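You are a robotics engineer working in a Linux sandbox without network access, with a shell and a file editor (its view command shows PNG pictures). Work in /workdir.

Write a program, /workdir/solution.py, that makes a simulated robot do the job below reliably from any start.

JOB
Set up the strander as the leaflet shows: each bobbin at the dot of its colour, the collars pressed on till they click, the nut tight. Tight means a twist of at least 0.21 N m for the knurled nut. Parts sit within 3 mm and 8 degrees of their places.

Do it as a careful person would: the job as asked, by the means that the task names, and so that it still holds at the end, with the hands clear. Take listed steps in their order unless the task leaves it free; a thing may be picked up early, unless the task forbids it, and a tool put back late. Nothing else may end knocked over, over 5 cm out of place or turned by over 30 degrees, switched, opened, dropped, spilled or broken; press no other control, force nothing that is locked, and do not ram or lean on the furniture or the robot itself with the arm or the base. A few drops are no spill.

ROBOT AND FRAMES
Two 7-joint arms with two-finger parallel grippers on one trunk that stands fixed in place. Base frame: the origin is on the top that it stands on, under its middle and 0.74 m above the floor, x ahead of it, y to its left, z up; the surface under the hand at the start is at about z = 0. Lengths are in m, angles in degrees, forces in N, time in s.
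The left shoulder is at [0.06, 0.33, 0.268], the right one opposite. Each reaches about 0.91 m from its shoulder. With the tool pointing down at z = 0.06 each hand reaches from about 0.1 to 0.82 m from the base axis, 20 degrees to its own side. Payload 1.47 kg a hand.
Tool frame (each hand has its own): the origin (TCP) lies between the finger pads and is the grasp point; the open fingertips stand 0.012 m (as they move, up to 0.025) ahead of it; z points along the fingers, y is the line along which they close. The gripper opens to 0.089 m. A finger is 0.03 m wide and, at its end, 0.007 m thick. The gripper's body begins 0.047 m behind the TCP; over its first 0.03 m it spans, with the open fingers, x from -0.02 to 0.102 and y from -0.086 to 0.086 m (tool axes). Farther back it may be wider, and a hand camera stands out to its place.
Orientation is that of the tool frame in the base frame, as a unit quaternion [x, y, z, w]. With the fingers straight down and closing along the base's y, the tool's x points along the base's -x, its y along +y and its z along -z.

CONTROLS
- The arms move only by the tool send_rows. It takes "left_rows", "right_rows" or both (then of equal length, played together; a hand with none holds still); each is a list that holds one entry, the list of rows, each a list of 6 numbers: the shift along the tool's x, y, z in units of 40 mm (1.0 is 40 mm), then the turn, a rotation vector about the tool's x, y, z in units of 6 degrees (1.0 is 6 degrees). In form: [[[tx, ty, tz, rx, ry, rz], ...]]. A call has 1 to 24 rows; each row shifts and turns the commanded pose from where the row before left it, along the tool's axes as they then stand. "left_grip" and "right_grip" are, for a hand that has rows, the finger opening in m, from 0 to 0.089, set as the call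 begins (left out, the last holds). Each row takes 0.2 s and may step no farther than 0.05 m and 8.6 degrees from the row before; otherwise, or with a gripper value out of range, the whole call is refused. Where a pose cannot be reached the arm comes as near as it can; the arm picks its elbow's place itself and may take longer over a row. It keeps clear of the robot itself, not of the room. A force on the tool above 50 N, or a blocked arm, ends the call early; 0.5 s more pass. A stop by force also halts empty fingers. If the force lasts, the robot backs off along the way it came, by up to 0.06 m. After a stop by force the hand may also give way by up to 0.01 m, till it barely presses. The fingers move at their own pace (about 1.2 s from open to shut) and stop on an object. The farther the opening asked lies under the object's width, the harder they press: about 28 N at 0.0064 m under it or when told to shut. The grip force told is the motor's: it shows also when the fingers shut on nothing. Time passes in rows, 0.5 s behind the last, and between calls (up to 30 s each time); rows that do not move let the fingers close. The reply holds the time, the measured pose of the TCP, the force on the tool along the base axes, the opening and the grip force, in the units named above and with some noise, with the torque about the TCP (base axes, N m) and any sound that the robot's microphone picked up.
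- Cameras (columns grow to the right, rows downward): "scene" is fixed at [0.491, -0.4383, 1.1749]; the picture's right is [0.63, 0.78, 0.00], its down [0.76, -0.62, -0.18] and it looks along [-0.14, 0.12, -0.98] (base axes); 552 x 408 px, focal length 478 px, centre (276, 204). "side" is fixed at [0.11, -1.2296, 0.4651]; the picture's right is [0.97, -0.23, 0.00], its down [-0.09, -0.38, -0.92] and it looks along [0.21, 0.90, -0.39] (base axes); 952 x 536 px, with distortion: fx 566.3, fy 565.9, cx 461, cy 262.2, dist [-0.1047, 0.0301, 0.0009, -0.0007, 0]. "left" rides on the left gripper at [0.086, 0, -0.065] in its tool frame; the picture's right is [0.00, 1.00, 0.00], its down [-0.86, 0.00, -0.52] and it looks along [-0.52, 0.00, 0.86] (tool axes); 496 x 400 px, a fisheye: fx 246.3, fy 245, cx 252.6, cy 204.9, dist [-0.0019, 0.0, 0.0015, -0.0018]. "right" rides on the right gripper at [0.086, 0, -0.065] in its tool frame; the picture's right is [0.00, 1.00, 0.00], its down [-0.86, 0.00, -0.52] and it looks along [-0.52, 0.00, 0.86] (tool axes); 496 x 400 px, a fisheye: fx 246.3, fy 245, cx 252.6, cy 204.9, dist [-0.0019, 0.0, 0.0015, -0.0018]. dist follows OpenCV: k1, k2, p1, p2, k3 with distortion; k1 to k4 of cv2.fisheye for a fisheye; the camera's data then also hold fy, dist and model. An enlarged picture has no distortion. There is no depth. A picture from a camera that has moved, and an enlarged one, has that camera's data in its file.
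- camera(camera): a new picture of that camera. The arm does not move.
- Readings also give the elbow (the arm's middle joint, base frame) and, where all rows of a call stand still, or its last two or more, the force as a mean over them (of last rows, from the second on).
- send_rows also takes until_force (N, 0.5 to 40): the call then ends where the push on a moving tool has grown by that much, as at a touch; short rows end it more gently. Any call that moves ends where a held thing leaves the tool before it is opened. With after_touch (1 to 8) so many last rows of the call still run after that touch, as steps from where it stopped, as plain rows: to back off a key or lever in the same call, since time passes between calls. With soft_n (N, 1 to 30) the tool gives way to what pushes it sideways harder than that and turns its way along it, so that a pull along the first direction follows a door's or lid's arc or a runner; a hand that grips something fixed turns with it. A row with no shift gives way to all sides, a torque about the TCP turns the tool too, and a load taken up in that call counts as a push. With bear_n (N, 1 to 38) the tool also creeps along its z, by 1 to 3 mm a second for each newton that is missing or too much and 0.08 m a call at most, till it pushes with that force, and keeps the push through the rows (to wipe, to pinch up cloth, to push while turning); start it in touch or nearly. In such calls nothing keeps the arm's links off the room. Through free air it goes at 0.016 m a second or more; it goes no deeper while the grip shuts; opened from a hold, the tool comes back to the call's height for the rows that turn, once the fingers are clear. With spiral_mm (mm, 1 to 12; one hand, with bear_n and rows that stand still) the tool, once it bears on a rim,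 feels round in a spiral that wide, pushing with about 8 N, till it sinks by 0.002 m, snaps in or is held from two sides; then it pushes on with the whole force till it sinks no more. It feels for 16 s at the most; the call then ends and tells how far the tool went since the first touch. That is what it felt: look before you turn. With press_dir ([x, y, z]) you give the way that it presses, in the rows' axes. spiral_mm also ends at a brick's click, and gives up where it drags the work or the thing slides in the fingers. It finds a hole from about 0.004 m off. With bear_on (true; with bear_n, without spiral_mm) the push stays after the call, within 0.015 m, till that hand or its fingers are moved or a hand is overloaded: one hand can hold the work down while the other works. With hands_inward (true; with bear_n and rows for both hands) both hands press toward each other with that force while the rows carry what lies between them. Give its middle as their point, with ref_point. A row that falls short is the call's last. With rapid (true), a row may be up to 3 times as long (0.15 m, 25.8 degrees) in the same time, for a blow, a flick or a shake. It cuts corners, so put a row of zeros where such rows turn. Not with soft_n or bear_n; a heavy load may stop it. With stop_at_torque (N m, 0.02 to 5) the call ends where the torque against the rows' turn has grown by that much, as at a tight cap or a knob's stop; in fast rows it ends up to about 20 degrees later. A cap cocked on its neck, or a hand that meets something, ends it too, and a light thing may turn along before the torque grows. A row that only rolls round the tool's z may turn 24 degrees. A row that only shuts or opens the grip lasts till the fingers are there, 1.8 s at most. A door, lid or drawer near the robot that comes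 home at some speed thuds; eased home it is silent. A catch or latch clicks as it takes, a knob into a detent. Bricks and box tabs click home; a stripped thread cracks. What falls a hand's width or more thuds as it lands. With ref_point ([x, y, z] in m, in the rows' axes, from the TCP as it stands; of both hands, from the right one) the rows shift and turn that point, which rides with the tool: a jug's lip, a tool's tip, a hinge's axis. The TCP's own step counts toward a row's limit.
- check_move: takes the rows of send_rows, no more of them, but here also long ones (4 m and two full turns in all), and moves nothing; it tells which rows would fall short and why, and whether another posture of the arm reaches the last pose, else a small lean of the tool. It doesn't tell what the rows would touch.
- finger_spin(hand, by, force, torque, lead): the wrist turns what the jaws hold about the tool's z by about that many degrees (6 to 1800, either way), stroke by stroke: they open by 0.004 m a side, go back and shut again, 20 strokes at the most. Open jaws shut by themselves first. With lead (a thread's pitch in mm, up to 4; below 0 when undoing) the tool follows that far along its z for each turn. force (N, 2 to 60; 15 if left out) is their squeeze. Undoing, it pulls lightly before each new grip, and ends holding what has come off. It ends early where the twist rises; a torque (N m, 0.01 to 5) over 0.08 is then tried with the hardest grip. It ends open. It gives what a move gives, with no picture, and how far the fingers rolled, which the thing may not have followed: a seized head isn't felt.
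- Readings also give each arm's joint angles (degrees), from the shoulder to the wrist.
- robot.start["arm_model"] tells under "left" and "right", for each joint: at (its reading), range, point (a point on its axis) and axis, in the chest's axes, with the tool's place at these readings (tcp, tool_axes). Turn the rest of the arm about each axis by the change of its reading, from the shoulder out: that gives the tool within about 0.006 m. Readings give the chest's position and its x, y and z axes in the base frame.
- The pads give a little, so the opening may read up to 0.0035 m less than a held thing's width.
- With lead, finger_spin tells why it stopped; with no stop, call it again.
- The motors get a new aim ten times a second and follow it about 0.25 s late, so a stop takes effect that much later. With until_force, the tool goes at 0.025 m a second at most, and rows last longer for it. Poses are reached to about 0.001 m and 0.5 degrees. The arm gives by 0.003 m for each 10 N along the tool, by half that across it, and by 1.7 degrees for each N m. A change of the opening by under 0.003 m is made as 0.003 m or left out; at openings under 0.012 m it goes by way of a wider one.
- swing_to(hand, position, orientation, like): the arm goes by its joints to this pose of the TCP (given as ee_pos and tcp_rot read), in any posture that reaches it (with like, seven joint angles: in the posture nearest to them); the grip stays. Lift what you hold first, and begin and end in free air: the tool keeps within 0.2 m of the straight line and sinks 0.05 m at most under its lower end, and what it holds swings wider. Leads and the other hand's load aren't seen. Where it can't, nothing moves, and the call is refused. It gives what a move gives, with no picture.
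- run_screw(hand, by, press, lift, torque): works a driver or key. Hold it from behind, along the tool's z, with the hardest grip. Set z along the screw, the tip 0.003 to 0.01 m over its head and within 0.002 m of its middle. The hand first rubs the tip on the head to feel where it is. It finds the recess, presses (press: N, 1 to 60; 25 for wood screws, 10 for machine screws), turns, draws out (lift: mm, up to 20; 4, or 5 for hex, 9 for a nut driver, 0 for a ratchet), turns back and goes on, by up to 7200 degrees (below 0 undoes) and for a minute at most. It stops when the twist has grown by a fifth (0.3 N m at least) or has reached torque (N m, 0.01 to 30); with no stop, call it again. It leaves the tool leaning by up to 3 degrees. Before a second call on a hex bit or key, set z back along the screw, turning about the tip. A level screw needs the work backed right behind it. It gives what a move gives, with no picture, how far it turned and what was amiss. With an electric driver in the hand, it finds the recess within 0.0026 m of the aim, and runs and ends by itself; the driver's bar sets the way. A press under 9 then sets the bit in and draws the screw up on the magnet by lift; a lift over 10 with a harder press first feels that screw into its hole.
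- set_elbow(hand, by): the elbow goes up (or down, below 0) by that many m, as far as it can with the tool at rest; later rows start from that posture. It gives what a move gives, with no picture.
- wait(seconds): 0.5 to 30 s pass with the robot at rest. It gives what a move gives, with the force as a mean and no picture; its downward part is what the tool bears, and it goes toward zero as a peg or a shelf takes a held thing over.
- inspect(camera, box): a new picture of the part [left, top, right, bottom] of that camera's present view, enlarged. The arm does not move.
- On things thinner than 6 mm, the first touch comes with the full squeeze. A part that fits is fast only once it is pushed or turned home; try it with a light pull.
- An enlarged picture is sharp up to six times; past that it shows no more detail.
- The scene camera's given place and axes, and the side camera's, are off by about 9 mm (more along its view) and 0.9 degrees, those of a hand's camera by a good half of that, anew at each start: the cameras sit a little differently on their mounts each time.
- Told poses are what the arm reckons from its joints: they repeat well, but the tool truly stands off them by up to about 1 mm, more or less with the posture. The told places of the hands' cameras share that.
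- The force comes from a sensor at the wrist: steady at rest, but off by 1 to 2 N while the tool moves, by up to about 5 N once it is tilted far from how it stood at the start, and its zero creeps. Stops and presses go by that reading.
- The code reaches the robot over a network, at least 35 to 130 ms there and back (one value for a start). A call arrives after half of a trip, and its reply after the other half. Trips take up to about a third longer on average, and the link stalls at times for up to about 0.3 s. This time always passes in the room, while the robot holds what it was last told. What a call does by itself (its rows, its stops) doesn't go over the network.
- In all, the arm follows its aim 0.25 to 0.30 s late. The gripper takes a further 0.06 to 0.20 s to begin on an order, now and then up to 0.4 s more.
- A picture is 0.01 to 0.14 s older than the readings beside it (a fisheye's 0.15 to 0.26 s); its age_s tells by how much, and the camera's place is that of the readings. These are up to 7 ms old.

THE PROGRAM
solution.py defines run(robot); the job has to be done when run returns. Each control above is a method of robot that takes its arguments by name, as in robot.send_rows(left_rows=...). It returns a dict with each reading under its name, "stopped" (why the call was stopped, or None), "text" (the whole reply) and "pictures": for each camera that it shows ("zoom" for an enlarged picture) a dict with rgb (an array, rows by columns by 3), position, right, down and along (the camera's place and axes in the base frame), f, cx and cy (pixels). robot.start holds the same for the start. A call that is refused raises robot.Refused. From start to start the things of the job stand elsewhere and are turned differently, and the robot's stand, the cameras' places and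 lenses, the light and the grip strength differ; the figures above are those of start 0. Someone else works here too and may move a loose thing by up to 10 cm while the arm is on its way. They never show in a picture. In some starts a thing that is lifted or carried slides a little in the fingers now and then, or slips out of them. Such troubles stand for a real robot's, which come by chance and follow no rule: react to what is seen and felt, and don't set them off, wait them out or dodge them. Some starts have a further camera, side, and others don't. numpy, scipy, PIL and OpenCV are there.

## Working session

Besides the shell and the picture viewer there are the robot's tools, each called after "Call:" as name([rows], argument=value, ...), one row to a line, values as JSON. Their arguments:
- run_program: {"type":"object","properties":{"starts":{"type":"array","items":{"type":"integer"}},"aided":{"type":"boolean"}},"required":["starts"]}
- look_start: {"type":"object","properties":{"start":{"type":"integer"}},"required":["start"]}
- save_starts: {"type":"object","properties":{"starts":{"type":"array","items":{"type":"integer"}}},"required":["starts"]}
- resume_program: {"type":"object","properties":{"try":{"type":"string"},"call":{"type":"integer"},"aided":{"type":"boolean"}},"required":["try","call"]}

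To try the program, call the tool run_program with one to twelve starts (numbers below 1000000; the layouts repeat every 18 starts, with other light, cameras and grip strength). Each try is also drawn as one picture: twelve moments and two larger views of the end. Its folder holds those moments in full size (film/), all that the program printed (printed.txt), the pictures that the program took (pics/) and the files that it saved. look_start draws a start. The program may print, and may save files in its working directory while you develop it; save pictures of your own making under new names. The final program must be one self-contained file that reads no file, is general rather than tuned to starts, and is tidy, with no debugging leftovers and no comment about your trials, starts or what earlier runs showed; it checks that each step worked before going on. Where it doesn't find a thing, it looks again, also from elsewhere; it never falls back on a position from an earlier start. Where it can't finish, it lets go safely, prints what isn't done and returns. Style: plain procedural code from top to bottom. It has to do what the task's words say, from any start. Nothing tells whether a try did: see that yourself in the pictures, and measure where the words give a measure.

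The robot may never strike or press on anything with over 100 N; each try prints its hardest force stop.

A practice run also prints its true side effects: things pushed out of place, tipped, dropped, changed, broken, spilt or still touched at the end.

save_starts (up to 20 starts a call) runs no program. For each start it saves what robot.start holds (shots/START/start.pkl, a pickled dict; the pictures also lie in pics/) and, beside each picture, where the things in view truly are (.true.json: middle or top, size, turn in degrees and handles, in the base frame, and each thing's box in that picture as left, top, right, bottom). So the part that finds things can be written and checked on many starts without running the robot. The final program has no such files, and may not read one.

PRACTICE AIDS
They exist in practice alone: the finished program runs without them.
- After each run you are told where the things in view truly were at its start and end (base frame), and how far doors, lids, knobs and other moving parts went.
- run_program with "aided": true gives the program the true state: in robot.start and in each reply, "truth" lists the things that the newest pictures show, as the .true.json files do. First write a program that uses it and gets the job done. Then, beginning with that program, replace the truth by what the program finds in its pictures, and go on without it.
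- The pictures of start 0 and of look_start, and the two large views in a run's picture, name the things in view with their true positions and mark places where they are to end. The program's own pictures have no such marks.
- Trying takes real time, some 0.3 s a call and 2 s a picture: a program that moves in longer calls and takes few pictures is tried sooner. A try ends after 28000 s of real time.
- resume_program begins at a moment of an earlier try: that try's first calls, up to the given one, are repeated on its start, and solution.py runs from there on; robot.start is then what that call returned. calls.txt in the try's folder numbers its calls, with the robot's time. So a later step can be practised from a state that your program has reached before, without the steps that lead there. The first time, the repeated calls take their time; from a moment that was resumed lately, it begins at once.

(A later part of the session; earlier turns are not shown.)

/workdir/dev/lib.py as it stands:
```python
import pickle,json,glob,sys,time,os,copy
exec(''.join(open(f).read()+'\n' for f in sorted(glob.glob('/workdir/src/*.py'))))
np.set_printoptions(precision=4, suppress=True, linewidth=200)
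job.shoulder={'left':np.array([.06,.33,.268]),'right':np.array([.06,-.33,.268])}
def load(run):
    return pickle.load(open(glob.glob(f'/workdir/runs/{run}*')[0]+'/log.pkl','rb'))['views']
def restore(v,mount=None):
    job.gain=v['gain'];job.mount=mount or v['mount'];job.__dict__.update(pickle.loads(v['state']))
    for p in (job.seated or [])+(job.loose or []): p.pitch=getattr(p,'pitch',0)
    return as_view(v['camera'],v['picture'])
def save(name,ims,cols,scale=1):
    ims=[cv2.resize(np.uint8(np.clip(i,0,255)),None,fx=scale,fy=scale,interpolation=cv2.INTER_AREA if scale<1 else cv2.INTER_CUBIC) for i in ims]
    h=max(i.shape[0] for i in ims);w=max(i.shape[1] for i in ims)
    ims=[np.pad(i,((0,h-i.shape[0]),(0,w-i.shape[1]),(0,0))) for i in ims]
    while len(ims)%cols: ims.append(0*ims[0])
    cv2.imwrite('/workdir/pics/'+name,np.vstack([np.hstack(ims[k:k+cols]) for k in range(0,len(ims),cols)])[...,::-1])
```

Call:
run_program(starts=[112,115,123,217,219,222,224,225,226,227,229,230])

```text
start 112: the program ran to its end; ended at 1222 s after 852 calls; force stops 0; side effects: none; picture: runs/033_start112/film.png
truly, at the start (base frame, m): red core bobbin middle [0.464, 0.332, 0.025], turned -177.0 degrees; blue core bobbin middle [0.182, 0.145, 0.025], turned -166.0 degrees; yellow core bobbin middle [0.237, 0.234, 0.025], turned 106.0 degrees; green core bobbin middle [0.433, 0.424, 0.025], turned 148.0 degrees; brown core bobbin middle [0.283, 0.373, 0.025], turned 121.0 degrees; white core bobbin middle [0.381, 0.301, 0.025], turned -33.0 degrees; lay plate middle [0.434, -0.216, 0.009], turned -86.0 degrees; die bridge middle [0.277, -0.42, 0.008], turned -160.0 degrees; closing die middle [0.432, -0.116, 0.011], turned -4.0 degrees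; locking collar middle [0.211, -0.176, 0.008], turned -157.0 degrees; locking collar middle [0.21, -0.222, 0.008], turned 178.0 degrees; locking collar middle [0.315, -0.313, 0.008], turned 160.0 degrees; locking collar middle [0.413, -0.055, 0.008], turned 44.0 degrees; locking collar middle [0.351, -0.24, 0.008], turned 160.0 degrees; locking collar middle [0.267, -0.313, 0.008], turned -126.0 degrees; knurled nut middle [0.552, -0.318, 0.011], turned -36.0 degrees
truly, at the end (base frame, m): red core bobbin middle [0.238, 0.05, 0.065], turned 153.0 degrees; blue core bobbin middle [0.282, -0.026, 0.065], turned -136.0 degrees; yellow core bobbin middle [0.369, -0.026, 0.065], turned 91.0 degrees; green core bobbin middle [0.414, 0.05, 0.065], turned 164.0 degrees; brown core bobbin middle [0.369, 0.126, 0.065], turned 121.0 degrees; white core bobbin middle [0.281, 0.126, 0.065], turned -48.0 degrees; lay plate middle [0.325, 0.049, 0.134], turned -90.0 degrees; die bridge middle [0.325, 0.05, 0.193], turned -90.0 degrees; closing die middle [0.325, 0.05, 0.203], turned -4.0 degrees; locking collar middle [0.281, -0.026, 0.099], turned -157.0 degrees; locking collar middle [0.413, 0.05, 0.099], turned 177.0 degrees; locking collar middle [0.237, 0.05, 0.099], turned 160.0 degrees; locking collar middle [0.369, 0.126, 0.099], turned -74.0 degrees; locking collar middle [0.281, 0.126, 0.099], turned 160.0 degrees; locking collar middle [0.369, -0.026, 0.099], turned -109.0 degrees; knurled nut middle [0.325, 0.05, 0.153], turned -54.0 degrees
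Trying again: the brown bobbin is not where it was.
The strander is set up.
real 1103 s, robot 1222 s

start 115: the program ran to its end; ended at 1272 s after 813 calls; force stops 0; side effects: none; picture: runs/033_start115/film.png
truly, at the start (base frame, m): red core bobbin middle [0.545, 0.342, 0.025], turned 169.0 degrees; blue core bobbin middle [0.107, 0.153, 0.025], turned -117.0 degrees; yellow core bobbin middle [0.27, 0.258, 0.025], turned 171.0 degrees; green core bobbin middle [0.389, 0.383, 0.025], turned 171.0 degrees; brown core bobbin middle [0.284, 0.371, 0.025], turned 104.0 degrees; white core bobbin middle [0.378, 0.251, 0.025], turned 94.0 degrees; lay plate middle [0.53, -0.253, 0.009], turned -78.0 degrees; die bridge middle [0.141, -0.13, 0.008], turned 81.0 degrees; closing die middle [0.301, -0.456, 0.011], turned -52.0 degrees; locking collar middle [0.252, -0.147, 0.008], turned -126.0 degrees; locking collar middle [0.307, -0.199, 0.008], turned 143.0 degrees; locking collar middle [0.258, -0.316, 0.008], turned -171.0 degrees; locking collar middle [0.306, -0.138, 0.008], turned -180.0 degrees; locking collar middle [0.257, -0.237, 0.008], turned -162.0 degrees; locking collar middle [0.397, -0.235, 0.008], turned 105.0 degrees; knurled nut middle [0.498, -0.371, 0.011], turned 46.0 degrees
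truly, at the end (base frame, m): red core bobbin middle [0.236, 0.05, 0.065], turned -42.0 degrees; blue core bobbin middle [0.281, -0.027, 0.065], turned 152.0 degrees; yellow core bobbin middle [0.369, -0.026, 0.065], turned 171.0 degrees; green core bobbin middle [0.412, 0.05, 0.065], turned -174.0 degrees; brown core bobbin middle [0.369, 0.126, 0.065], turned 105.0 degrees; white core bobbin middle [0.281, 0.126, 0.065], turned 94.0 degrees; lay plate middle [0.325, 0.05, 0.134], turned -90.0 degrees; die bridge middle [0.181, 0.015, 0.068], turned 170.0 degrees; closing die middle [0.301, -0.456, 0.011], turned -52.0 degrees; locking collar middle [0.369, -0.026, 0.099], turned -112.0 degrees; locking collar middle [0.237, 0.05, 0.099], turned 143.0 degrees; locking collar middle [0.413, 0.05, 0.099], turned -170.0 degrees; locking collar middle [0.369, 0.126, 0.099], turned -179.0 degrees; locking collar middle [0.281, -0.026, 0.099], turned -178.0 degrees; locking collar middle [0.281, 0.126, 0.099], turned 104.0 degrees; knurled nut middle [0.325, 0.05, 0.153], turned 27.0 degrees
Trying again: the right hand finds no way.
Trying again: the right hand finds no way.
Trying again: the right hand finds no way.
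Trying again: the right hand finds no way.
Trying again: the right hand finds no way.
Giving up: the right hand finds no way. Not done: bridge, die.
real 1167 s, robot 1272 s

start 123: the program ran to its end; ended at 1541 s after 1049 calls; force stops 0; side effects: none; picture: runs/033_start123/film.png
truly, at the start (base frame, m): red core bobbin middle [0.716, -0.147, 0.025], turned -70.0 degrees; blue core bobbin middle [0.657, 0.173, 0.025], turned 144.0 degrees; yellow core bobbin middle [0.866, -0.011, 0.025], turned 127.0 degrees; green core bobbin middle [0.795, -0.289, 0.025], turned 172.0 degrees; brown core bobbin middle [0.812, 0.082, 0.025], turned 78.0 degrees; white core bobbin middle [0.796, -0.128, 0.025], turned 88.0 degrees; lay plate middle [0.365, -0.163, 0.009], turned -180.0 degrees; die bridge middle [0.425, 0.179, 0.008], turned -5.0 degrees; closing die middle [0.185, -0.1, 0.011], turned 0.0 degrees; locking collar middle [0.369, -0.066, 0.008], turned 104.0 degrees; locking collar middle [0.262, 0.066, 0.008], turned 71.0 degrees; locking collar middle [0.202, 0.103, 0.008], turned -106.0 degrees; locking collar middle [0.325, -0.018, 0.008], turned 172.0 degrees; locking collar middle [0.272, -0.159, 0.008], turned 105.0 degrees; locking collar middle [0.229, 0.004, 0.008], turned -141.0 degrees; knurled nut middle [0.129, -0.134, 0.011], turned 51.0 degrees
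truly, at the end (base frame, m): red core bobbin middle [0.55, 0.063, 0.065], turned -21.0 degrees; blue core bobbin middle [0.474, 0.019, 0.065], turned 159.0 degrees; yellow core bobbin middle [0.474, -0.068, 0.065], turned 82.0 degrees; green core bobbin middle [0.551, -0.113, 0.065], turned -68.0 degrees; brown core bobbin middle [0.626, -0.069, 0.065], turned 48.0 degrees; white core bobbin middle [0.627, 0.019, 0.065], turned 73.0 degrees; lay plate middle [0.55, -0.025, 0.134], turned -180.0 degrees; die bridge middle [0.55, -0.025, 0.193], turned 0.0 degrees; closing die middle [0.55, -0.025, 0.203], turned 0.0 degrees; locking collar middle [0.626, -0.069, 0.099], turned 103.0 degrees; locking collar middle [0.626, 0.019, 0.099], turned 89.0 degrees; locking collar middle [0.55, 0.063, 0.099], turned -107.0 degrees; locking collar middle [0.55, -0.113, 0.099], turned 173.0 degrees; locking collar middle [0.474, -0.069, 0.099], turned 105.0 degrees; locking collar middle [0.474, 0.019, 0.099], turned -141.0 degrees; knurled nut middle [0.55, -0.025, 0.153], turned 33.0 degrees
The strander is set up.
real 1321 s, robot 1541 s

start 217: the program ran to its end; ended at 1475 s after 1010 calls; force stops 0; side effects: none; picture: runs/033_start217/film.png
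truly, at the start (base frame, m): red core bobbin middle [0.441, -0.085, 0.025], turned -133.0 degrees; blue core bobbin middle [0.202, -0.136, 0.025], turned 94.0 degrees; yellow core bobbin middle [0.245, -0.01, 0.025], turned -175.0 degrees; green core bobbin middle [0.449, 0.056, 0.025], turned 80.0 degrees; brown core bobbin middle [0.146, -0.014, 0.025], turned 58.0 degrees; white core bobbin middle [0.343, 0.008, 0.025], turned 166.0 degrees; lay plate middle [0.544, -0.598, 0.009], turned -35.0 degrees; die bridge middle [0.085, -0.631, 0.008], turned -63.0 degrees; closing die middle [0.304, -0.736, 0.011], turned 6.0 degrees; locking collar middle [0.278, -0.424, 0.008], turned 153.0 degrees; locking collar middle [0.211, -0.49, 0.008], turned 104.0 degrees; locking collar middle [0.28, -0.552, 0.008], turned 164.0 degrees; locking collar middle [0.474, -0.319, 0.008], turned -24.0 degrees; locking collar middle [0.383, -0.486, 0.008], turned -16.0 degrees; locking collar middle [0.39, -0.621, 0.008], turned -134.0 degrees; knurled nut middle [0.463, -0.712, 0.011], turned 118.0 degrees
truly, at the end (base frame, m): red core bobbin middle [0.238, -0.25, 0.065], turned 136.0 degrees; blue core bobbin middle [0.281, -0.326, 0.065], turned 64.0 degrees; yellow core bobbin middle [0.37, -0.327, 0.065], turned -175.0 degrees; green core bobbin middle [0.413, -0.25, 0.065], turned 65.0 degrees; brown core bobbin middle [0.369, -0.174, 0.065], turned 58.0 degrees; white core bobbin middle [0.282, -0.174, 0.065], turned 135.0 degrees; lay plate middle [0.325, -0.25, 0.134], turned -30.0 degrees; die bridge middle [0.325, -0.249, 0.193], turned -90.0 degrees; closing die middle [0.325, -0.249, 0.203], turned 6.0 degrees; locking collar middle [0.369, -0.174, 0.099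], turned 168.0 degrees; locking collar middle [0.413, -0.25, 0.099], turned 103.0 degrees; locking collar middle [0.281, -0.174, 0.099], turned -166.0 degrees; locking collar middle [0.369, -0.326, 0.099], turned -39.0 degrees; locking collar middle [0.281, -0.326, 0.099], turned -16.0 degrees; locking collar middle [0.237, -0.25, 0.099], turned -132.0 degrees; knurled nut middle [0.325, -0.25, 0.153], turned 101.0 degrees
Trying again: the fingers missed the red bobbin.
The strander is set up.
real 1407 s, robot 1475 s

start 219: the program ran to its end; ended at 1465 s after 945 calls; force stops 0; side effects: none; picture: runs/033_start219/film.png
truly, at the start (base frame, m): red core bobbin middle [0.454, 0.448, 0.025], turned 73.0 degrees; blue core bobbin middle [0.197, 0.457, 0.025], turned -78.0 degrees; yellow core bobbin middle [0.337, 0.57, 0.025], turned -178.0 degrees; green core bobbin middle [0.499, 0.533, 0.025], turned 51.0 degrees; brown core bobbin middle [0.19, 0.594, 0.025], turned -135.0 degrees; white core bobbin middle [0.339, 0.48, 0.025], turned -144.0 degrees; lay plate middle [0.463, 0.056, 0.009], turned 163.0 degrees; die bridge middle [0.106, -0.138, 0.008], turned 22.0 degrees; closing die middle [0.355, -0.102, 0.011], turned -95.0 degrees; locking collar middle [0.224, 0.158, 0.008], turned -118.0 degrees; locking collar middle [0.171, -0.025, 0.008], turned 164.0 degrees; locking collar middle [0.262, 0.034, 0.008], turned -146.0 degrees; locking collar middle [0.329, 0.053, 0.008], turned 140.0 degrees; locking collar middle [0.299, -0.059, 0.008], turned 174.0 degrees; locking collar middle [0.522, -0.035, 0.008], turned 102.0 degrees; knurled nut middle [0.552, -0.123, 0.011], turned -7.0 degrees
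truly, at the end (base frame, m): red core bobbin middle [0.238, 0.25, 0.065], turned 88.0 degrees; blue core bobbin middle [0.281, 0.174, 0.065], turned -33.0 degrees; yellow core bobbin middle [0.369, 0.174, 0.065], turned -179.0 degrees; green core bobbin middle [0.414, 0.25, 0.065], turned 51.0 degrees; brown core bobbin middle [0.369, 0.326, 0.065], turned -135.0 degrees; white core bobbin middle [0.282, 0.326, 0.065], turned -159.0 degrees; lay plate middle [0.325, 0.25, 0.134], turned 150.0 degrees; die bridge middle [0.326, 0.25, 0.193], turned 90.0 degrees; closing die middle [0.355, -0.102, 0.011], turned -95.0 degrees; locking collar middle [0.369, 0.326, 0.099], turned -73.0 degrees; locking collar middle [0.237, 0.25, 0.099], turned 163.0 degrees; locking collar middle [0.281, 0.174, 0.099], turned -115.0 degrees; locking collar middle [0.413, 0.25, 0.099], turned 140.0 degrees; locking collar middle [0.281, 0.326, 0.099], turned 175.0 degrees; locking collar middle [0.369, 0.174, 0.099], turned 102.0 degrees; knurled nut middle [0.325, 0.25, 0.153], turned -23.0 degrees
Trying again: no hand can get at the die.
Trying again: the die is not under the fingertips.
Trying again: no hand can get at the die.
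Trying again: the die is not under the fingertips.
Trying again: no hand can get at the die.
Giving up: the die is not under the fingertips. Not done: die.
real 1335 s, robot 1465 s

start 222: the program ran to its end; ended at 1439 s after 897 calls; force stops 0; side effects: none; picture: runs/033_start222/film.png
truly, at the start (base frame, m): red core bobbin middle [0.484, 0.513, 0.025], turned -4.0 degrees; blue core bobbin middle [0.281, 0.454, 0.025], turned -142.0 degrees; yellow core bobbin middle [0.322, 0.653, 0.025], turned -90.0 degrees; green core bobbin middle [0.378, 0.563, 0.025], turned -165.0 degrees; brown core bobbin middle [0.155, 0.529, 0.025], turned -3.0 degrees; white core bobbin middle [0.487, 0.391, 0.025], turned 156.0 degrees; lay plate middle [0.48, 0.092, 0.009], turned -66.0 degrees; die bridge middle [0.218, -0.22, 0.008], turned 10.0 degrees; closing die middle [0.517, -0.054, 0.011], turned -99.0 degrees; locking collar middle [0.216, 0.125, 0.008], turned 31.0 degrees; locking collar middle [0.185, 0.075, 0.008], turned 38.0 degrees; locking collar middle [0.268, -0.07, 0.008], turned 173.0 degrees; locking collar middle [0.354, 0.07, 0.008], turned -162.0 degrees; locking collar middle [0.36, -0.026, 0.008], turned -162.0 degrees; locking collar middle [0.452, -0.007, 0.008], turned 12.0 degrees; knurled nut middle [0.451, -0.158, 0.011], turned 32.0 degrees
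truly, at the end (base frame, m): red core bobbin middle [0.238, 0.25, 0.065], turned -4.0 degrees; blue core bobbin middle [0.282, 0.174, 0.065], turned -168.0 degrees; yellow core bobbin middle [0.37, 0.174, 0.065], turned -90.0 degrees; green core bobbin middle [0.413, 0.25, 0.065], turned -165.0 degrees; brown core bobbin middle [0.369, 0.326, 0.065], turned -3.0 degrees; white core bobbin middle [0.282, 0.327, 0.065], turned 141.0 degrees; lay plate middle [0.325, 0.25, 0.134], turned -90.0 degrees; die bridge middle [0.326, 0.25, 0.193], turned 90.0 degrees; closing die middle [0.326, 0.25, 0.203], turned -100.0 degrees; locking collar middle [0.413, 0.25, 0.099], turned 31.0 degrees; locking collar middle [0.369, 0.174, 0.099], turned 38.0 degrees; locking collar middle [0.281, 0.326, 0.099], turned 173.0 degrees; locking collar middle [0.369, 0.326, 0.099], turned -163.0 degrees; locking collar middle [0.281, 0.174, 0.099], turned -147.0 degrees; locking collar middle [0.237, 0.25, 0.099], turned 12.0 degrees; knurled nut middle [0.325, 0.25, 0.153], turned 14.0 degrees
Trying again: the blue bobbin is not where it was.
The strander is set up.
real 1323 s, robot 1439 s

start 224: the program ran to its end; ended at 1441 s after 945 calls; force stops 0; side effects: none; picture: runs/033_start224/film.png
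truly, at the start (base frame, m): red core bobbin middle [0.463, 0.207, 0.025], turned -163.0 degrees; blue core bobbin middle [0.123, 0.238, 0.025], turned 16.0 degrees; yellow core bobbin middle [0.332, 0.491, 0.025], turned -111.0 degrees; green core bobbin middle [0.493, 0.482, 0.025], turned 37.0 degrees; brown core bobbin middle [0.131, 0.459, 0.025], turned 152.0 degrees; white core bobbin middle [0.381, 0.322, 0.025], turned 153.0 degrees; lay plate middle [0.465, -0.129, 0.009], turned -109.0 degrees; die bridge middle [0.227, -0.275, 0.008], turned -94.0 degrees; closing die middle [0.099, -0.098, 0.011], turned 143.0 degrees; locking collar middle [0.23, -0.085, 0.008], turned 160.0 degrees; locking collar middle [0.293, -0.146, 0.008], turned -168.0 degrees; locking collar middle [0.361, -0.257, 0.008], turned 111.0 degrees; locking collar middle [0.478, 0.022, 0.008], turned -176.0 degrees; locking collar middle [0.322, -0.201, 0.008], turned 121.0 degrees; locking collar middle [0.288, -0.257, 0.008], turned -161.0 degrees; knurled nut middle [0.471, -0.254, 0.011], turned 152.0 degrees
truly, at the end (base frame, m): red core bobbin middle [0.238, 0.1, 0.065], turned -148.0 degrees; blue core bobbin middle [0.282, 0.024, 0.065], turned -59.0 degrees; yellow core bobbin middle [0.37, 0.024, 0.065], turned -126.0 degrees; green core bobbin middle [0.413, 0.1, 0.065], turned 52.0 degrees; brown core bobbin middle [0.37, 0.176, 0.065], turned 107.0 degrees; white core bobbin middle [0.281, 0.176, 0.065], turned -177.0 degrees; lay plate middle [0.325, 0.1, 0.134], turned -90.0 degrees; die bridge middle [0.325, 0.1, 0.193], turned -90.0 degrees; closing die middle [0.325, 0.1, 0.203], turned 143.0 degrees; locking collar middle [0.413, 0.1, 0.099], turned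 160.0 degrees; locking collar middle [0.369, 0.024, 0.099], turned -169.0 degrees; locking collar middle [0.281, 0.176, 0.099], turned 109.0 degrees; locking collar middle [0.369, 0.176, 0.099], turned -176.0 degrees; locking collar middle [0.281, 0.024, 0.099], turned 152.0 degrees; locking collar middle [0.237, 0.1, 0.099], turned -161.0 degrees; knurled nut middle [0.325, 0.1, 0.153], turned 135.0 degrees
The strander is set up.
real 1270 s, robot 1441 s

start 225: the program ran to its end; ended at 1490 s after 932 calls; force stops 0; side effects: none; picture: runs/033_start225/film.png
truly, at the start (base frame, m): red core bobbin middle [0.444, 0.415, 0.025], turned 65.0 degrees; blue core bobbin middle [0.207, 0.364, 0.025], turned 58.0 degrees; yellow core bobbin middle [0.204, 0.53, 0.025], turned -168.0 degrees; green core bobbin middle [0.446, 0.658, 0.025], turned -73.0 degrees; brown core bobbin middle [0.117, 0.643, 0.025], turned 30.0 degrees; white core bobbin middle [0.327, 0.533, 0.025], turned -13.0 degrees; lay plate middle [0.072, 0.133, 0.009], turned -121.0 degrees; die bridge middle [0.299, -0.246, 0.008], turned 158.0 degrees; closing die middle [0.239, -0.086, 0.011], turned 129.0 degrees; locking collar middle [0.462, 0.158, 0.008], turned 81.0 degrees; locking collar middle [0.353, 0.051, 0.008], turned 159.0 degrees; locking collar middle [0.416, -0.029, 0.008], turned -107.0 degrees; locking collar middle [0.466, 0.053, 0.008], turned 80.0 degrees; locking collar middle [0.309, -0.004, 0.008], turned -146.0 degrees; locking collar middle [0.372, -0.132, 0.008], turned 1.0 degrees; knurled nut middle [0.572, -0.05, 0.011], turned -5.0 degrees
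truly, at the end (base frame, m): red core bobbin middle [0.237, 0.249, 0.065], turned 80.0 degrees; blue core bobbin middle [0.281, 0.173, 0.065], turned 69.0 degrees; yellow core bobbin middle [0.369, 0.174, 0.065], turned 177.0 degrees; green core bobbin middle [0.413, 0.249, 0.065], turned -88.0 degrees; brown core bobbin middle [0.369, 0.326, 0.065], turned 15.0 degrees; white core bobbin middle [0.281, 0.325, 0.065], turned -28.0 degrees; lay plate middle [0.325, 0.25, 0.134], turned -90.0 degrees; die bridge middle [0.325, 0.25, 0.193], turned -90.0 degrees; closing die middle [0.326, 0.25, 0.203], turned 129.0 degrees; locking collar middle [0.413, 0.25, 0.099], turned 81.0 degrees; locking collar middle [0.369, 0.326, 0.099], turned 160.0 degrees; locking collar middle [0.281, 0.326, 0.099], turned -120.0 degrees; locking collar middle [0.281, 0.174, 0.099], turned 93.0 degrees; locking collar middle [0.369, 0.174, 0.099], turned -146.0 degrees; locking collar middle [0.237, 0.25, 0.099], turned 1.0 degrees; knurled nut middle [0.325, 0.25, 0.153], turned -21.0 degrees
Trying again: the blue bobbin is not where it was.
Trying again: the left hand was stopped in row 1 (left hand): the held thing left the tool; the commanded pose is now the measured one.
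The strander is set up.
real 1374 s, robot 1490 s

start 226: the program ran to its end; ended at 1705 s after 1070 calls; force stops 0; side effects: none; picture: runs/033_start226/film.png
truly, at the start (base frame, m): red core bobbin middle [0.422, 0.126, 0.025], turned -169.0 degrees; blue core bobbin middle [0.142, 0.152, 0.025], turned 55.0 degrees; yellow core bobbin middle [0.294, 0.35, 0.025], turned -80.0 degrees; green core bobbin middle [0.49, 0.309, 0.025], turned -69.0 degrees; brown core bobbin middle [0.199, 0.421, 0.025], turned 162.0 degrees; white core bobbin middle [0.302, 0.221, 0.025], turned 87.0 degrees; lay plate middle [0.507, -0.208, 0.009], turned 10.0 degrees; die bridge middle [0.174, -0.106, 0.008], turned 84.0 degrees; closing die middle [0.49, -0.433, 0.011], turned -46.0 degrees; locking collar middle [0.422, -0.262, 0.008], turned 35.0 degrees; locking collar middle [0.274, -0.245, 0.008], turned -159.0 degrees; locking collar middle [0.254, -0.296, 0.008], turned -44.0 degrees; locking collar middle [0.484, -0.041, 0.008], turned 38.0 degrees; locking collar middle [0.364, -0.31, 0.008], turned -147.0 degrees; locking collar middle [0.314, -0.333, 0.008], turned -128.0 degrees; knurled nut middle [0.569, -0.337, 0.011], turned 47.0 degrees
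truly, at the end (base frame, m): red core bobbin middle [0.237, 0.001, 0.065], turned -169.0 degrees; blue core bobbin middle [0.282, -0.076, 0.065], turned 25.0 degrees; yellow core bobbin middle [0.369, -0.076, 0.065], turned -95.0 degrees; green core bobbin middle [0.413, 0.0, 0.065], turned -51.0 degrees; brown core bobbin middle [0.369, 0.076, 0.065], turned 147.0 degrees; white core bobbin middle [0.281, 0.077, 0.065], turned 99.0 degrees; lay plate middle [0.325, 0.0, 0.134], turned 30.0 degrees; die bridge middle [0.325, 0.0, 0.193], turned 90.0 degrees; closing die middle [0.325, 0.001, 0.203], turned -46.0 degrees; locking collar middle [0.369, -0.076, 0.099], turned 34.0 degrees; locking collar middle [0.281, 0.076, 0.099], turned -159.0 degrees; locking collar middle [0.369, 0.076, 0.099], turned -43.0 degrees; locking collar middle [0.413, 0.0, 0.099], turned 38.0 degrees; locking collar middle [0.281, -0.076, 0.099], turned -132.0 degrees; locking collar middle [0.237, 0.0, 0.099], turned -128.0 degrees; knurled nut middle [0.325, 0.0, 0.153], turned 35.0 degrees
Trying again: the right hand was stopped in row 7 (right hand): the held thing left the tool; the commanded pose is now the measured one.
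The strander is set up.
real 1533 s, robot 1705 s

start 227: the program ran to its end; ended at 1583 s after 1232 calls; force stops 0; side effects: none; picture: runs/033_start227/film.png
truly, at the start (base frame, m): red core bobbin middle [0.421, -0.109, 0.025], turned 103.0 degrees; blue core bobbin middle [0.189, 0.035, 0.025], turned 75.0 degrees; yellow core bobbin middle [0.402, 0.025, 0.025], turned 111.0 degrees; green core bobbin middle [0.338, 0.118, 0.025], turned 165.0 degrees; brown core bobbin middle [0.256, 0.15, 0.025], turned -152.0 degrees; white core bobbin middle [0.316, -0.064, 0.025], turned 167.0 degrees; lay plate middle [0.529, -0.53, 0.009], turned 77.0 degrees; die bridge middle [0.061, -0.591, 0.008], turned -102.0 degrees; closing die middle [0.422, -0.389, 0.011], turned 135.0 degrees; locking collar middle [0.2, -0.382, 0.008], turned 11.0 degrees; locking collar middle [0.338, -0.543, 0.008], turned -155.0 degrees; locking collar middle [0.216, -0.476, 0.008], turned -163.0 degrees; locking collar middle [0.304, -0.471, 0.008], turned -71.0 degrees; locking collar middle [0.366, -0.427, 0.008], turned -137.0 degrees; locking collar middle [0.312, -0.595, 0.008], turned -99.0 degrees; knurled nut middle [0.429, -0.576, 0.011], turned 180.0 degrees
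truly, at the end (base frame, m): red core bobbin middle [0.237, -0.25, 0.065], turned 88.0 degrees; blue core bobbin middle [0.281, -0.326, 0.065], turned 89.0 degrees; yellow core bobbin middle [0.369, -0.326, 0.065], turned 111.0 degrees; green core bobbin middle [0.413, -0.25, 0.065], turned 166.0 degrees; brown core bobbin middle [0.369, -0.174, 0.065], turned -152.0 degrees; white core bobbin middle [0.282, -0.174, 0.065], turned -88.0 degrees; lay plate middle [0.529, -0.53, 0.009], turned 77.0 degrees; die bridge middle [0.061, -0.591, 0.008], turned -102.0 degrees; closing die middle [0.422, -0.389, 0.011], turned 135.0 degrees; locking collar middle [0.369, -0.174, 0.099], turned 28.0 degrees; locking collar middle [0.281, -0.326, 0.099], turned -139.0 degrees; locking collar middle [0.369, -0.326, 0.099], turned -180.0 degrees; locking collar middle [0.237, -0.25, 0.099], turned -56.0 degrees; locking collar middle [0.413, -0.25, 0.099], turned -137.0 degrees; locking collar middle [0.281, -0.174, 0.099], turned -71.0 degrees; knurled nut middle [0.429, -0.576, 0.011], turned 180.0 degrees
Trying again: the right hand was stopped in row 7 (right hand): the held thing left the tool; the commanded pose is now the measured one.
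Trying again: the collar does not come within reach.
Trying again: the right elbow hangs too low.
Trying again: the collar does not click.
Trying again: the collar does not click.
Trying again: the collar does not click.
Giving up: the collar does not click. Not done: collar, plate, nut, bridge, die.
real 1533 s, robot 1583 s

start 229: the program ran to its end; ended at 1290 s after 879 calls; force stops 0; side effects: none; picture: runs/033_start229/film.png
truly, at the start (base frame, m): red core bobbin middle [0.436, -0.015, 0.025], turned 79.0 degrees; blue core bobbin middle [0.163, -0.018, 0.025], turned 95.0 degrees; yellow core bobbin middle [0.363, 0.096, 0.025], turned 99.0 degrees; green core bobbin middle [0.588, 0.102, 0.025], turned 173.0 degrees; brown core bobbin middle [0.281, 0.061, 0.025], turned -88.0 degrees; white core bobbin middle [0.429, -0.092, 0.025], turned 100.0 degrees; lay plate middle [0.371, -0.678, 0.009], turned -21.0 degrees; die bridge middle [0.095, -0.59, 0.008], turned -64.0 degrees; closing die middle [0.464, -0.548, 0.011], turned 32.0 degrees; locking collar middle [0.216, -0.335, 0.008], turned 135.0 degrees; locking collar middle [0.215, -0.506, 0.008], turned -180.0 degrees; locking collar middle [0.223, -0.612, 0.008], turned 151.0 degrees; locking collar middle [0.368, -0.44, 0.008], turned -157.0 degrees; locking collar middle [0.339, -0.544, 0.008], turned 172.0 degrees; locking collar middle [0.412, -0.575, 0.008], turned -178.0 degrees; knurled nut middle [0.454, -0.418, 0.011], turned -141.0 degrees
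truly, at the end (base frame, m): red core bobbin middle [0.237, -0.249, 0.065], turned 49.0 degrees; blue core bobbin middle [0.281, -0.327, 0.065], turned 110.0 degrees; yellow core bobbin middle [0.368, -0.326, 0.065], turned 99.0 degrees; green core bobbin middle [0.412, -0.25, 0.065], turned 158.0 degrees; brown core bobbin middle [0.368, -0.174, 0.065], turned -89.0 degrees; white core bobbin middle [0.28, -0.174, 0.065], turned 85.0 degrees; lay plate middle [0.325, -0.25, 0.134], turned -30.0 degrees; die bridge middle [0.325, -0.25, 0.193], turned -90.0 degrees; closing die middle [0.325, -0.25, 0.203], turned 32.0 degrees; locking collar middle [0.369, -0.174, 0.099], turned 137.0 degrees; locking collar middle [0.237, -0.25, 0.099], turned -180.0 degrees; locking collar middle [0.281, -0.174, 0.099], turned 150.0 degrees; locking collar middle [0.413, -0.25, 0.099], turned -157.0 degrees; locking collar middle [0.281, -0.326, 0.099], turned 171.0 degrees; locking collar middle [0.369, -0.326, 0.099], turned 168.0 degrees; knurled nut middle [0.325, -0.25, 0.153], turned -158.0 degrees
The strander is set up.
real 1138 s, robot 1290 s

start 230: the program ran to its end; ended at 1323 s after 869 calls; force stops 0; side effects: none; picture: runs/033_start230/film.png
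truly, at the start (base frame, m): red core bobbin middle [0.41, 0.367, 0.025], turned 100.0 degrees; blue core bobbin middle [0.251, 0.286, 0.025], turned -151.0 degrees; yellow core bobbin middle [0.247, 0.482, 0.025], turned 0.0 degrees; green core bobbin middle [0.371, 0.516, 0.025], turned 10.0 degrees; brown core bobbin middle [0.205, 0.393, 0.025], turned 20.0 degrees; white core bobbin middle [0.314, 0.364, 0.025], turned 179.0 degrees; lay plate middle [0.433, -0.376, 0.009], turned -72.0 degrees; die bridge middle [0.127, 0.112, 0.008], turned 103.0 degrees; closing die middle [0.075, -0.077, 0.011], turned -143.0 degrees; locking collar middle [0.243, -0.106, 0.008], turned -135.0 degrees; locking collar middle [0.208, -0.172, 0.008], turned 155.0 degrees; locking collar middle [0.313, -0.145, 0.008], turned 90.0 degrees; locking collar middle [0.39, -0.1, 0.008], turned -46.0 degrees; locking collar middle [0.291, -0.082, 0.008], turned -19.0 degrees; locking collar middle [0.323, -0.235, 0.008], turned -55.0 degrees; knurled nut middle [0.462, -0.282, 0.011], turned 125.0 degrees
truly, at the end (base frame, m): red core bobbin middle [0.237, 0.1, 0.065], turned 70.0 degrees; blue core bobbin middle [0.281, 0.024, 0.065], turned -166.0 degrees; yellow core bobbin middle [0.369, 0.024, 0.065], turned 0.0 degrees; green core bobbin middle [0.412, 0.1, 0.065], turned 10.0 degrees; brown core bobbin middle [0.37, 0.176, 0.065], turned 6.0 degrees; white core bobbin middle [0.281, 0.176, 0.065], turned 179.0 degrees; lay plate middle [0.325, 0.1, 0.134], turned -90.0 degrees; die bridge middle [0.325, 0.1, 0.193], turned 90.0 degrees; closing die middle [0.325, 0.1, 0.203], turned -143.0 degrees; locking collar middle [0.281, 0.024, 0.099], turned -121.0 degrees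; locking collar middle [0.413, 0.1, 0.099], turned 155.0 degrees; locking collar middle [0.281, 0.176, 0.099], turned 90.0 degrees; locking collar middle [0.369, 0.024, 0.099], turned -47.0 degrees; locking collar middle [0.369, 0.176, 0.099], turned -19.0 degrees; locking collar middle [0.237, 0.1, 0.099], turned -55.0 degrees; knurled nut middle [0.325, 0.1, 0.153], turned 109.0 degrees
The strander is set up.
real 1155 s, robot 1324 s
```

```bash
cd /workdir; grep -n "state\|SETBACK" runs/033_start115/trace.txt | tail -22 | cut -c1-150; awk '/---- state 15/{f=1} f' runs/033_start115/trace.txt | head -60 | cut -c1-260
```

```text
396: 493.0 ---- state 7 collar
452: 550.3 ---- state 8 collar
501: 595.2 ---- state 9 collar
567: 674.8 ---- state 10 collar
628: 748.3 ---- state 11 collar
689: 818.2 ---- state 12 collar
753: 904.0 ---- state 13 plate
803: 962.5 ---- state 14 nut
859:1209.3 ---- state 15 bridge
892:1246.3 SETBACK in mount the right hand finds no way
893:1246.3 SETBACK in set_down the right hand finds no way
894:1246.3 SETBACK in recover the right hand finds no way
895:1246.3 SETBACK in set_down the right hand finds no way
896:1246.3 SETBACK in recover the right hand finds no way
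897:1246.3 SETBACK in set_down the right hand finds no way
898:1246.3 SETBACK in recover the right hand finds no way
899:1246.3 SETBACK in set_down the right hand finds no way
900:1246.3 SETBACK in recover the right hand finds no way
901:1246.3 SETBACK in set_down the right hand finds no way
902:1246.3 SETBACK in recover the right hand finds no way
903:1246.3 SETBACK in set_down the right hand finds no way
904:1246.3 SETBACK in recover the right hand finds no way
1209.3 ---- state 15 bridge
1209.3 plan ('bridge', array([ 0.1445, -0.1312,  0.    ]), 'right', 'cost 0.2', array([0., 0.]), 'to', array([0.3244, 0.0502, 0.185 ]))
1209.3 park left
1213.2    send_ r 14  [ 0.1393 -0.1457  0.196  74.8854  0.1123] F [0.3, 0.0, -0.2] w 0.0415 J [37, -66, 25, 164, 22, 80, -31] 
1214.4    set_e r  {'by': 0.15} [ 0.1398 -0.1468  0.1967 74.8856  0.0213] F [0.6, -0.4, -0.7] w 0.0415 J [57, -60, 8, 165, 7, 75, -16] ['right hand out of reach, approached as far as the arm can: row 1']
1215.1    send_ r 1  [ 0.1399 -0.1465  0.1954 74.8856  0.0213] F [0.3, -0.4, -0.8] w 0.0415 J [57, -60, 8, 166, 7, 75, -16] 
1216.2   picture 77 camera right
1216.2 look_at (array([ 0.1445, -0.1312,  0.    ]), 2)
1216.2 find ('bridge', array([ 0.1402, -0.128 ,  0.    ]), 0)
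1216.2 plan ('bridge', array([ 0.1402, -0.128 ,  0.    ]), 'right', 'cost 0.2', array([0., 0.]), 'to', array([0.3244, 0.0502, 0.185 ]))
1216.2 park left
1217.8    send_ r 1 {'right_grip': 0.052} [ 0.1399 -0.1465  0.1953 74.8854  0.1123] F [0.2, -0.4, -0.9] w 0.0515 J [57, -60, 8, 166, 7, 75, -16] 
1218.9    send_ r 2  [ 0.1393 -0.1277  0.1952 80.917  -0.1487] F [0.6, -0.6, -0.4] w 0.0515 J [59, -55, 9, 164, 7, 71, -19] 
1219.8    set_e r  {'by': 0.15} [ 0.1395 -0.127   0.1947 81.4015  0.0122] F [0.5, -0.3, -0.4] w 0.0515 J [59, -55, 9, 164, 7, 71, -20] ['right hand out of reach, approached as far as the arm can: row 1']
1220.9    send_ r 3  [ 0.1392 -0.1277  0.0913 81.4017 -0.1495] F [0.4, -0.3, -0.5] w 0.0515 J [60, -43, 12, 176, 10, 47, -20] 
1222.0   picture 78 inspect right
1222.0 measure ('bridge', array([ 0.7, -0.8,  0. ]), np.float64(81.4), 1.0)
1222.9    send_ r 1  [ 0.1405 -0.1279  0.0915 81.4015  0.0122] F [0.6, -0.3, -0.7] w 0.0515 J [60, -43, 11, 176, 10, 47, -20] 
1226.3    send_ r 14 {'until_force': 6} [ 0.1404 -0.1285  0.0269 81.4015  0.0122] F [0.4, 0.1, -0.4] w 0.0515 J [60, -23, 13, 179, 12, 23, -20] 
1228.2    send_ r 1 {'right_grip': 0.034} [ 0.1404 -0.1287  0.0268 81.4013  0.099 ] F [0.2, 0.8, -0.8] w 0.0395 J [60, -23, 13, 180, 12, 23, -20] 
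1229.9    send_ r 2  [ 0.1402 -0.1277  0.0916 81.4015  0.0122] F [0.5, -0.4, -3.3] w 0.0395 J [60, -43, 12, 176, 11, 47, -20] 
1229.9 take ('bridge', array([0.    , 0.0001, 0.0268, 0.0342, 0.099 ]))
1230.8    send_ r 1  [ 0.1402 -0.1272  0.0993 81.4013  0.099 ] F [0.3, -0.2, -3.4] w 0.0395 J [60, -45, 11, 175, 10, 49, -20] 
1235.4    send_ r 16  [ 0.2167 -0.0338  0.1752 85.5418 -0.0063] F [0.4, -0.7, -3.7] w 0.0395 J [53, -23, 8, 148, 4, 54, -27] 
1239.9    send_ r 16  [ 0.3227  0.0507  0.2548 89.1896 -0.0023] F [-3.1, 0.6, -3.8] w 0.0408 J [50, -2, 6, 115, 0, 67, -34] 
1240.6    send_ r 1  [ 0.3229  0.051   0.254  89.1896 -0.0011] F [-2.8, 1.0, -3.1] w 0.0408 J [50, -2, 6, 115, 0, 67, -34] 
1241.7   picture 79 inspect right
1241.7 check_grip ('bridge', array([-0.4, -0.6, 16.4, -5.1]), 0.93, [])
1243.1    send_ r 2  [ 0.3232  0.0508  0.2972 89.8379  0.1621] F [-0.1, 1.3, -3.1] w 0.0408 J [49, -3, 6, 109, 0, 74, -35] 
1244.5    send_ r 4  [  0.3228   0.0556   0.2702  95.1019 -16.5312] F [0.1, 0.5, -4.3] w 0.04 J [52, 9, 9, 98, -11, 87, -32] 
1245.3    send_ r 1  [  0.323    0.0562   0.2531  95.0071 -16.4364] F [0.7, 0.7, -3.3] w 0.0395 J [52, 10, 9, 100, -11, 84, -31] 
1246.3   picture 80 inspect right
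1246.3 check_grip ('bridge', array([-0.6,  3. , 18.4, -0.3]), 0.86, [])
1246.3 SETBACK in mount the right hand finds no way
1246.3 SETBACK in set_down the right hand finds no way
1246.3 SETBACK in recover the right hand finds no way
1246.3 SETBACK in set_down the right hand finds no way
1246.3 SETBACK in recover the right hand finds no way
1246.3 SETBACK in set_down the right hand finds no way
1246.3 SETBACK in recover the right hand finds no way
1246.3 SETBACK in set_down the right hand finds no way
1246.3 SETBACK in recover the right hand finds no way
1246.3 SETBACK in set_down the right hand finds no way
1246.3 SETBACK in recover the right hand finds no way
1246.3 SETBACK in set_down the right hand finds no way
1246.3 SETBACK in recover the right hand finds no way
1254.7    send_ r 24 {'until_force': 5, 'soft_n': 2} [  0.3221   0.0548   0.2332  95.4113 -16.4455] F [-0.1, 0.0, -4.0] w 0.04 J [52, 10, 9, 103, -11, 82, -31] ["stopped in row 9 (right hand): the force on the tool changed by as much as was asked; the commande
1254.7 lower 233.2 mm
1255.6    send_ r 1 {'right_grip': 0.052} [  0.3224   0.0548   0.2337  95.4113 -16.4455] F [0.4, 0.2, -1.0] w 0.0515 J [52, 10, 9, 103, -11, 82, -31] 
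1260.1    send_ r 19  [  0.5061  -0.2734   0.2772  33.986  -11.2537] F [-0.1, 0.4, -0.8] w 0.0515 J [23, 3, -14, 104, -4, 84, -24] 
1264.5    send_ r 19  [  0.3711  -0.6313   0.3207 -30.5174  -5.4474] F [0.5, -0.5, -0.3] w 0.0515 J [-4, -6, -37, 106, -5, 84, -10] 
1268.8    send_ r 19  [  0.0201  -0.7469   0.3625 264.7321   0.1693] F [0.4, -0.1, -0.5] w 0.0515 J [-29, -22, -54, 106, -18, 87, 16] 
1270.5    set_e r  {'by': 0.15} [  0.0205  -0.7471   0.3623 264.894    0.0918] F [0.5, -0.3, -0.2] w 0.0515 J [-81, -12, -13, 107, -3, 84, 2] ['right hand out of reach, approached as far as the arm can: row 1']
1271.3    send_ r 1  [  0.0206  -0.747    0.3622 264.8937   0.2536] F [0.4, -0.2, 0.0] w 0.0515 J [-81, -12, -13, 107, -3, 84, 2] 
1272.2    send_ r 1  [  0.0237  -0.7481   0.3597 264.8938  -0.331 ] F [0.4, 0.0, -0.9] w 0.0515 J [-81, -11, -13, 107, -2, 84, 2] 
1272.2 park right
1272.2 park left
```

View /workdir/runs/033_start115/film.png

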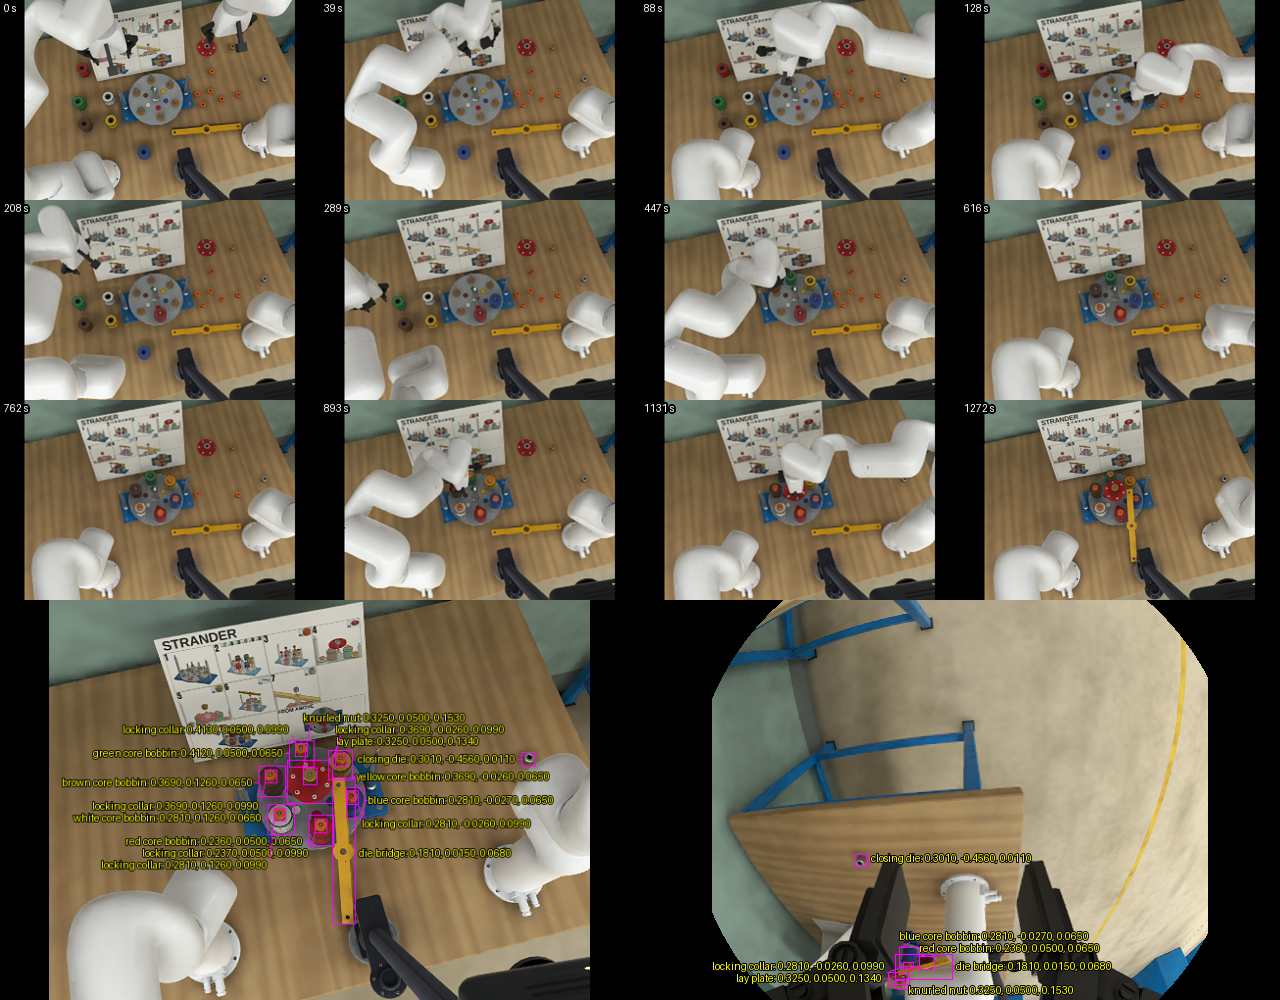

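```bash
cd /workdir; cat dev/ov.py | head -40; python3 dev/ov.py 033_start115 77 78 79 80; ls runs/033_start115/film | head -20; ls runs/033_start115
```

```text
# ov.py run idx... : close-ups with fitted outlines
exec(open('/workdir/dev/lib.py').read())
V=load(sys.argv[1]);ims=[];sel=sys.argv[2:]
idx=[i for i,v in enumerate(V) if sel[0] in v['by']][int(sel[1]) if len(sel)>1 else 0:int(sel[2]) if len(sel)>2 else None] if not sel[0].lstrip('-').isdigit() else [int(a) for a in sel]
for i in idx:
    v=V[i];im=np.ascontiguousarray(np.uint8(np.clip(restore(v).image,0,255)))
    for p in v.get('overlay',[]): cv2.circle(im,tuple(np.int32(np.clip(p,-999,999)*8)),9,(0,255,255),-1,cv2.LINE_AA,3)
    cv2.putText(im,f"{i} {[b for b in v['by'] if b not in ('g','call','close_up','part_close_up')][-1]}",(4,20),0,.7,(255,0,255),2);ims.append(im)
save('m.png',ims,int(os.environ.get('C',4)),float(os.environ.get('S',.6)))
00_0s.png
01_39s.png
02_88s.png
03_128s.png
04_208s.png
05_289s.png
06_447s.png
07_616s.png
08_762s.png
09_893s.png
10_1131s.png
11_1272s.png
calls.txt
film
film.png
log.pkl
pics
printed.txt
solution.py
state01.pkl
state02.pkl
state03.pkl
state04.pkl
state05.pkl
state06.pkl
state07.pkl
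state08.pkl
state09.pkl
state10.pkl
state11.pkl
state12.pkl
state13.pkl
state14.pkl
state15.pkl
trace.txt
```

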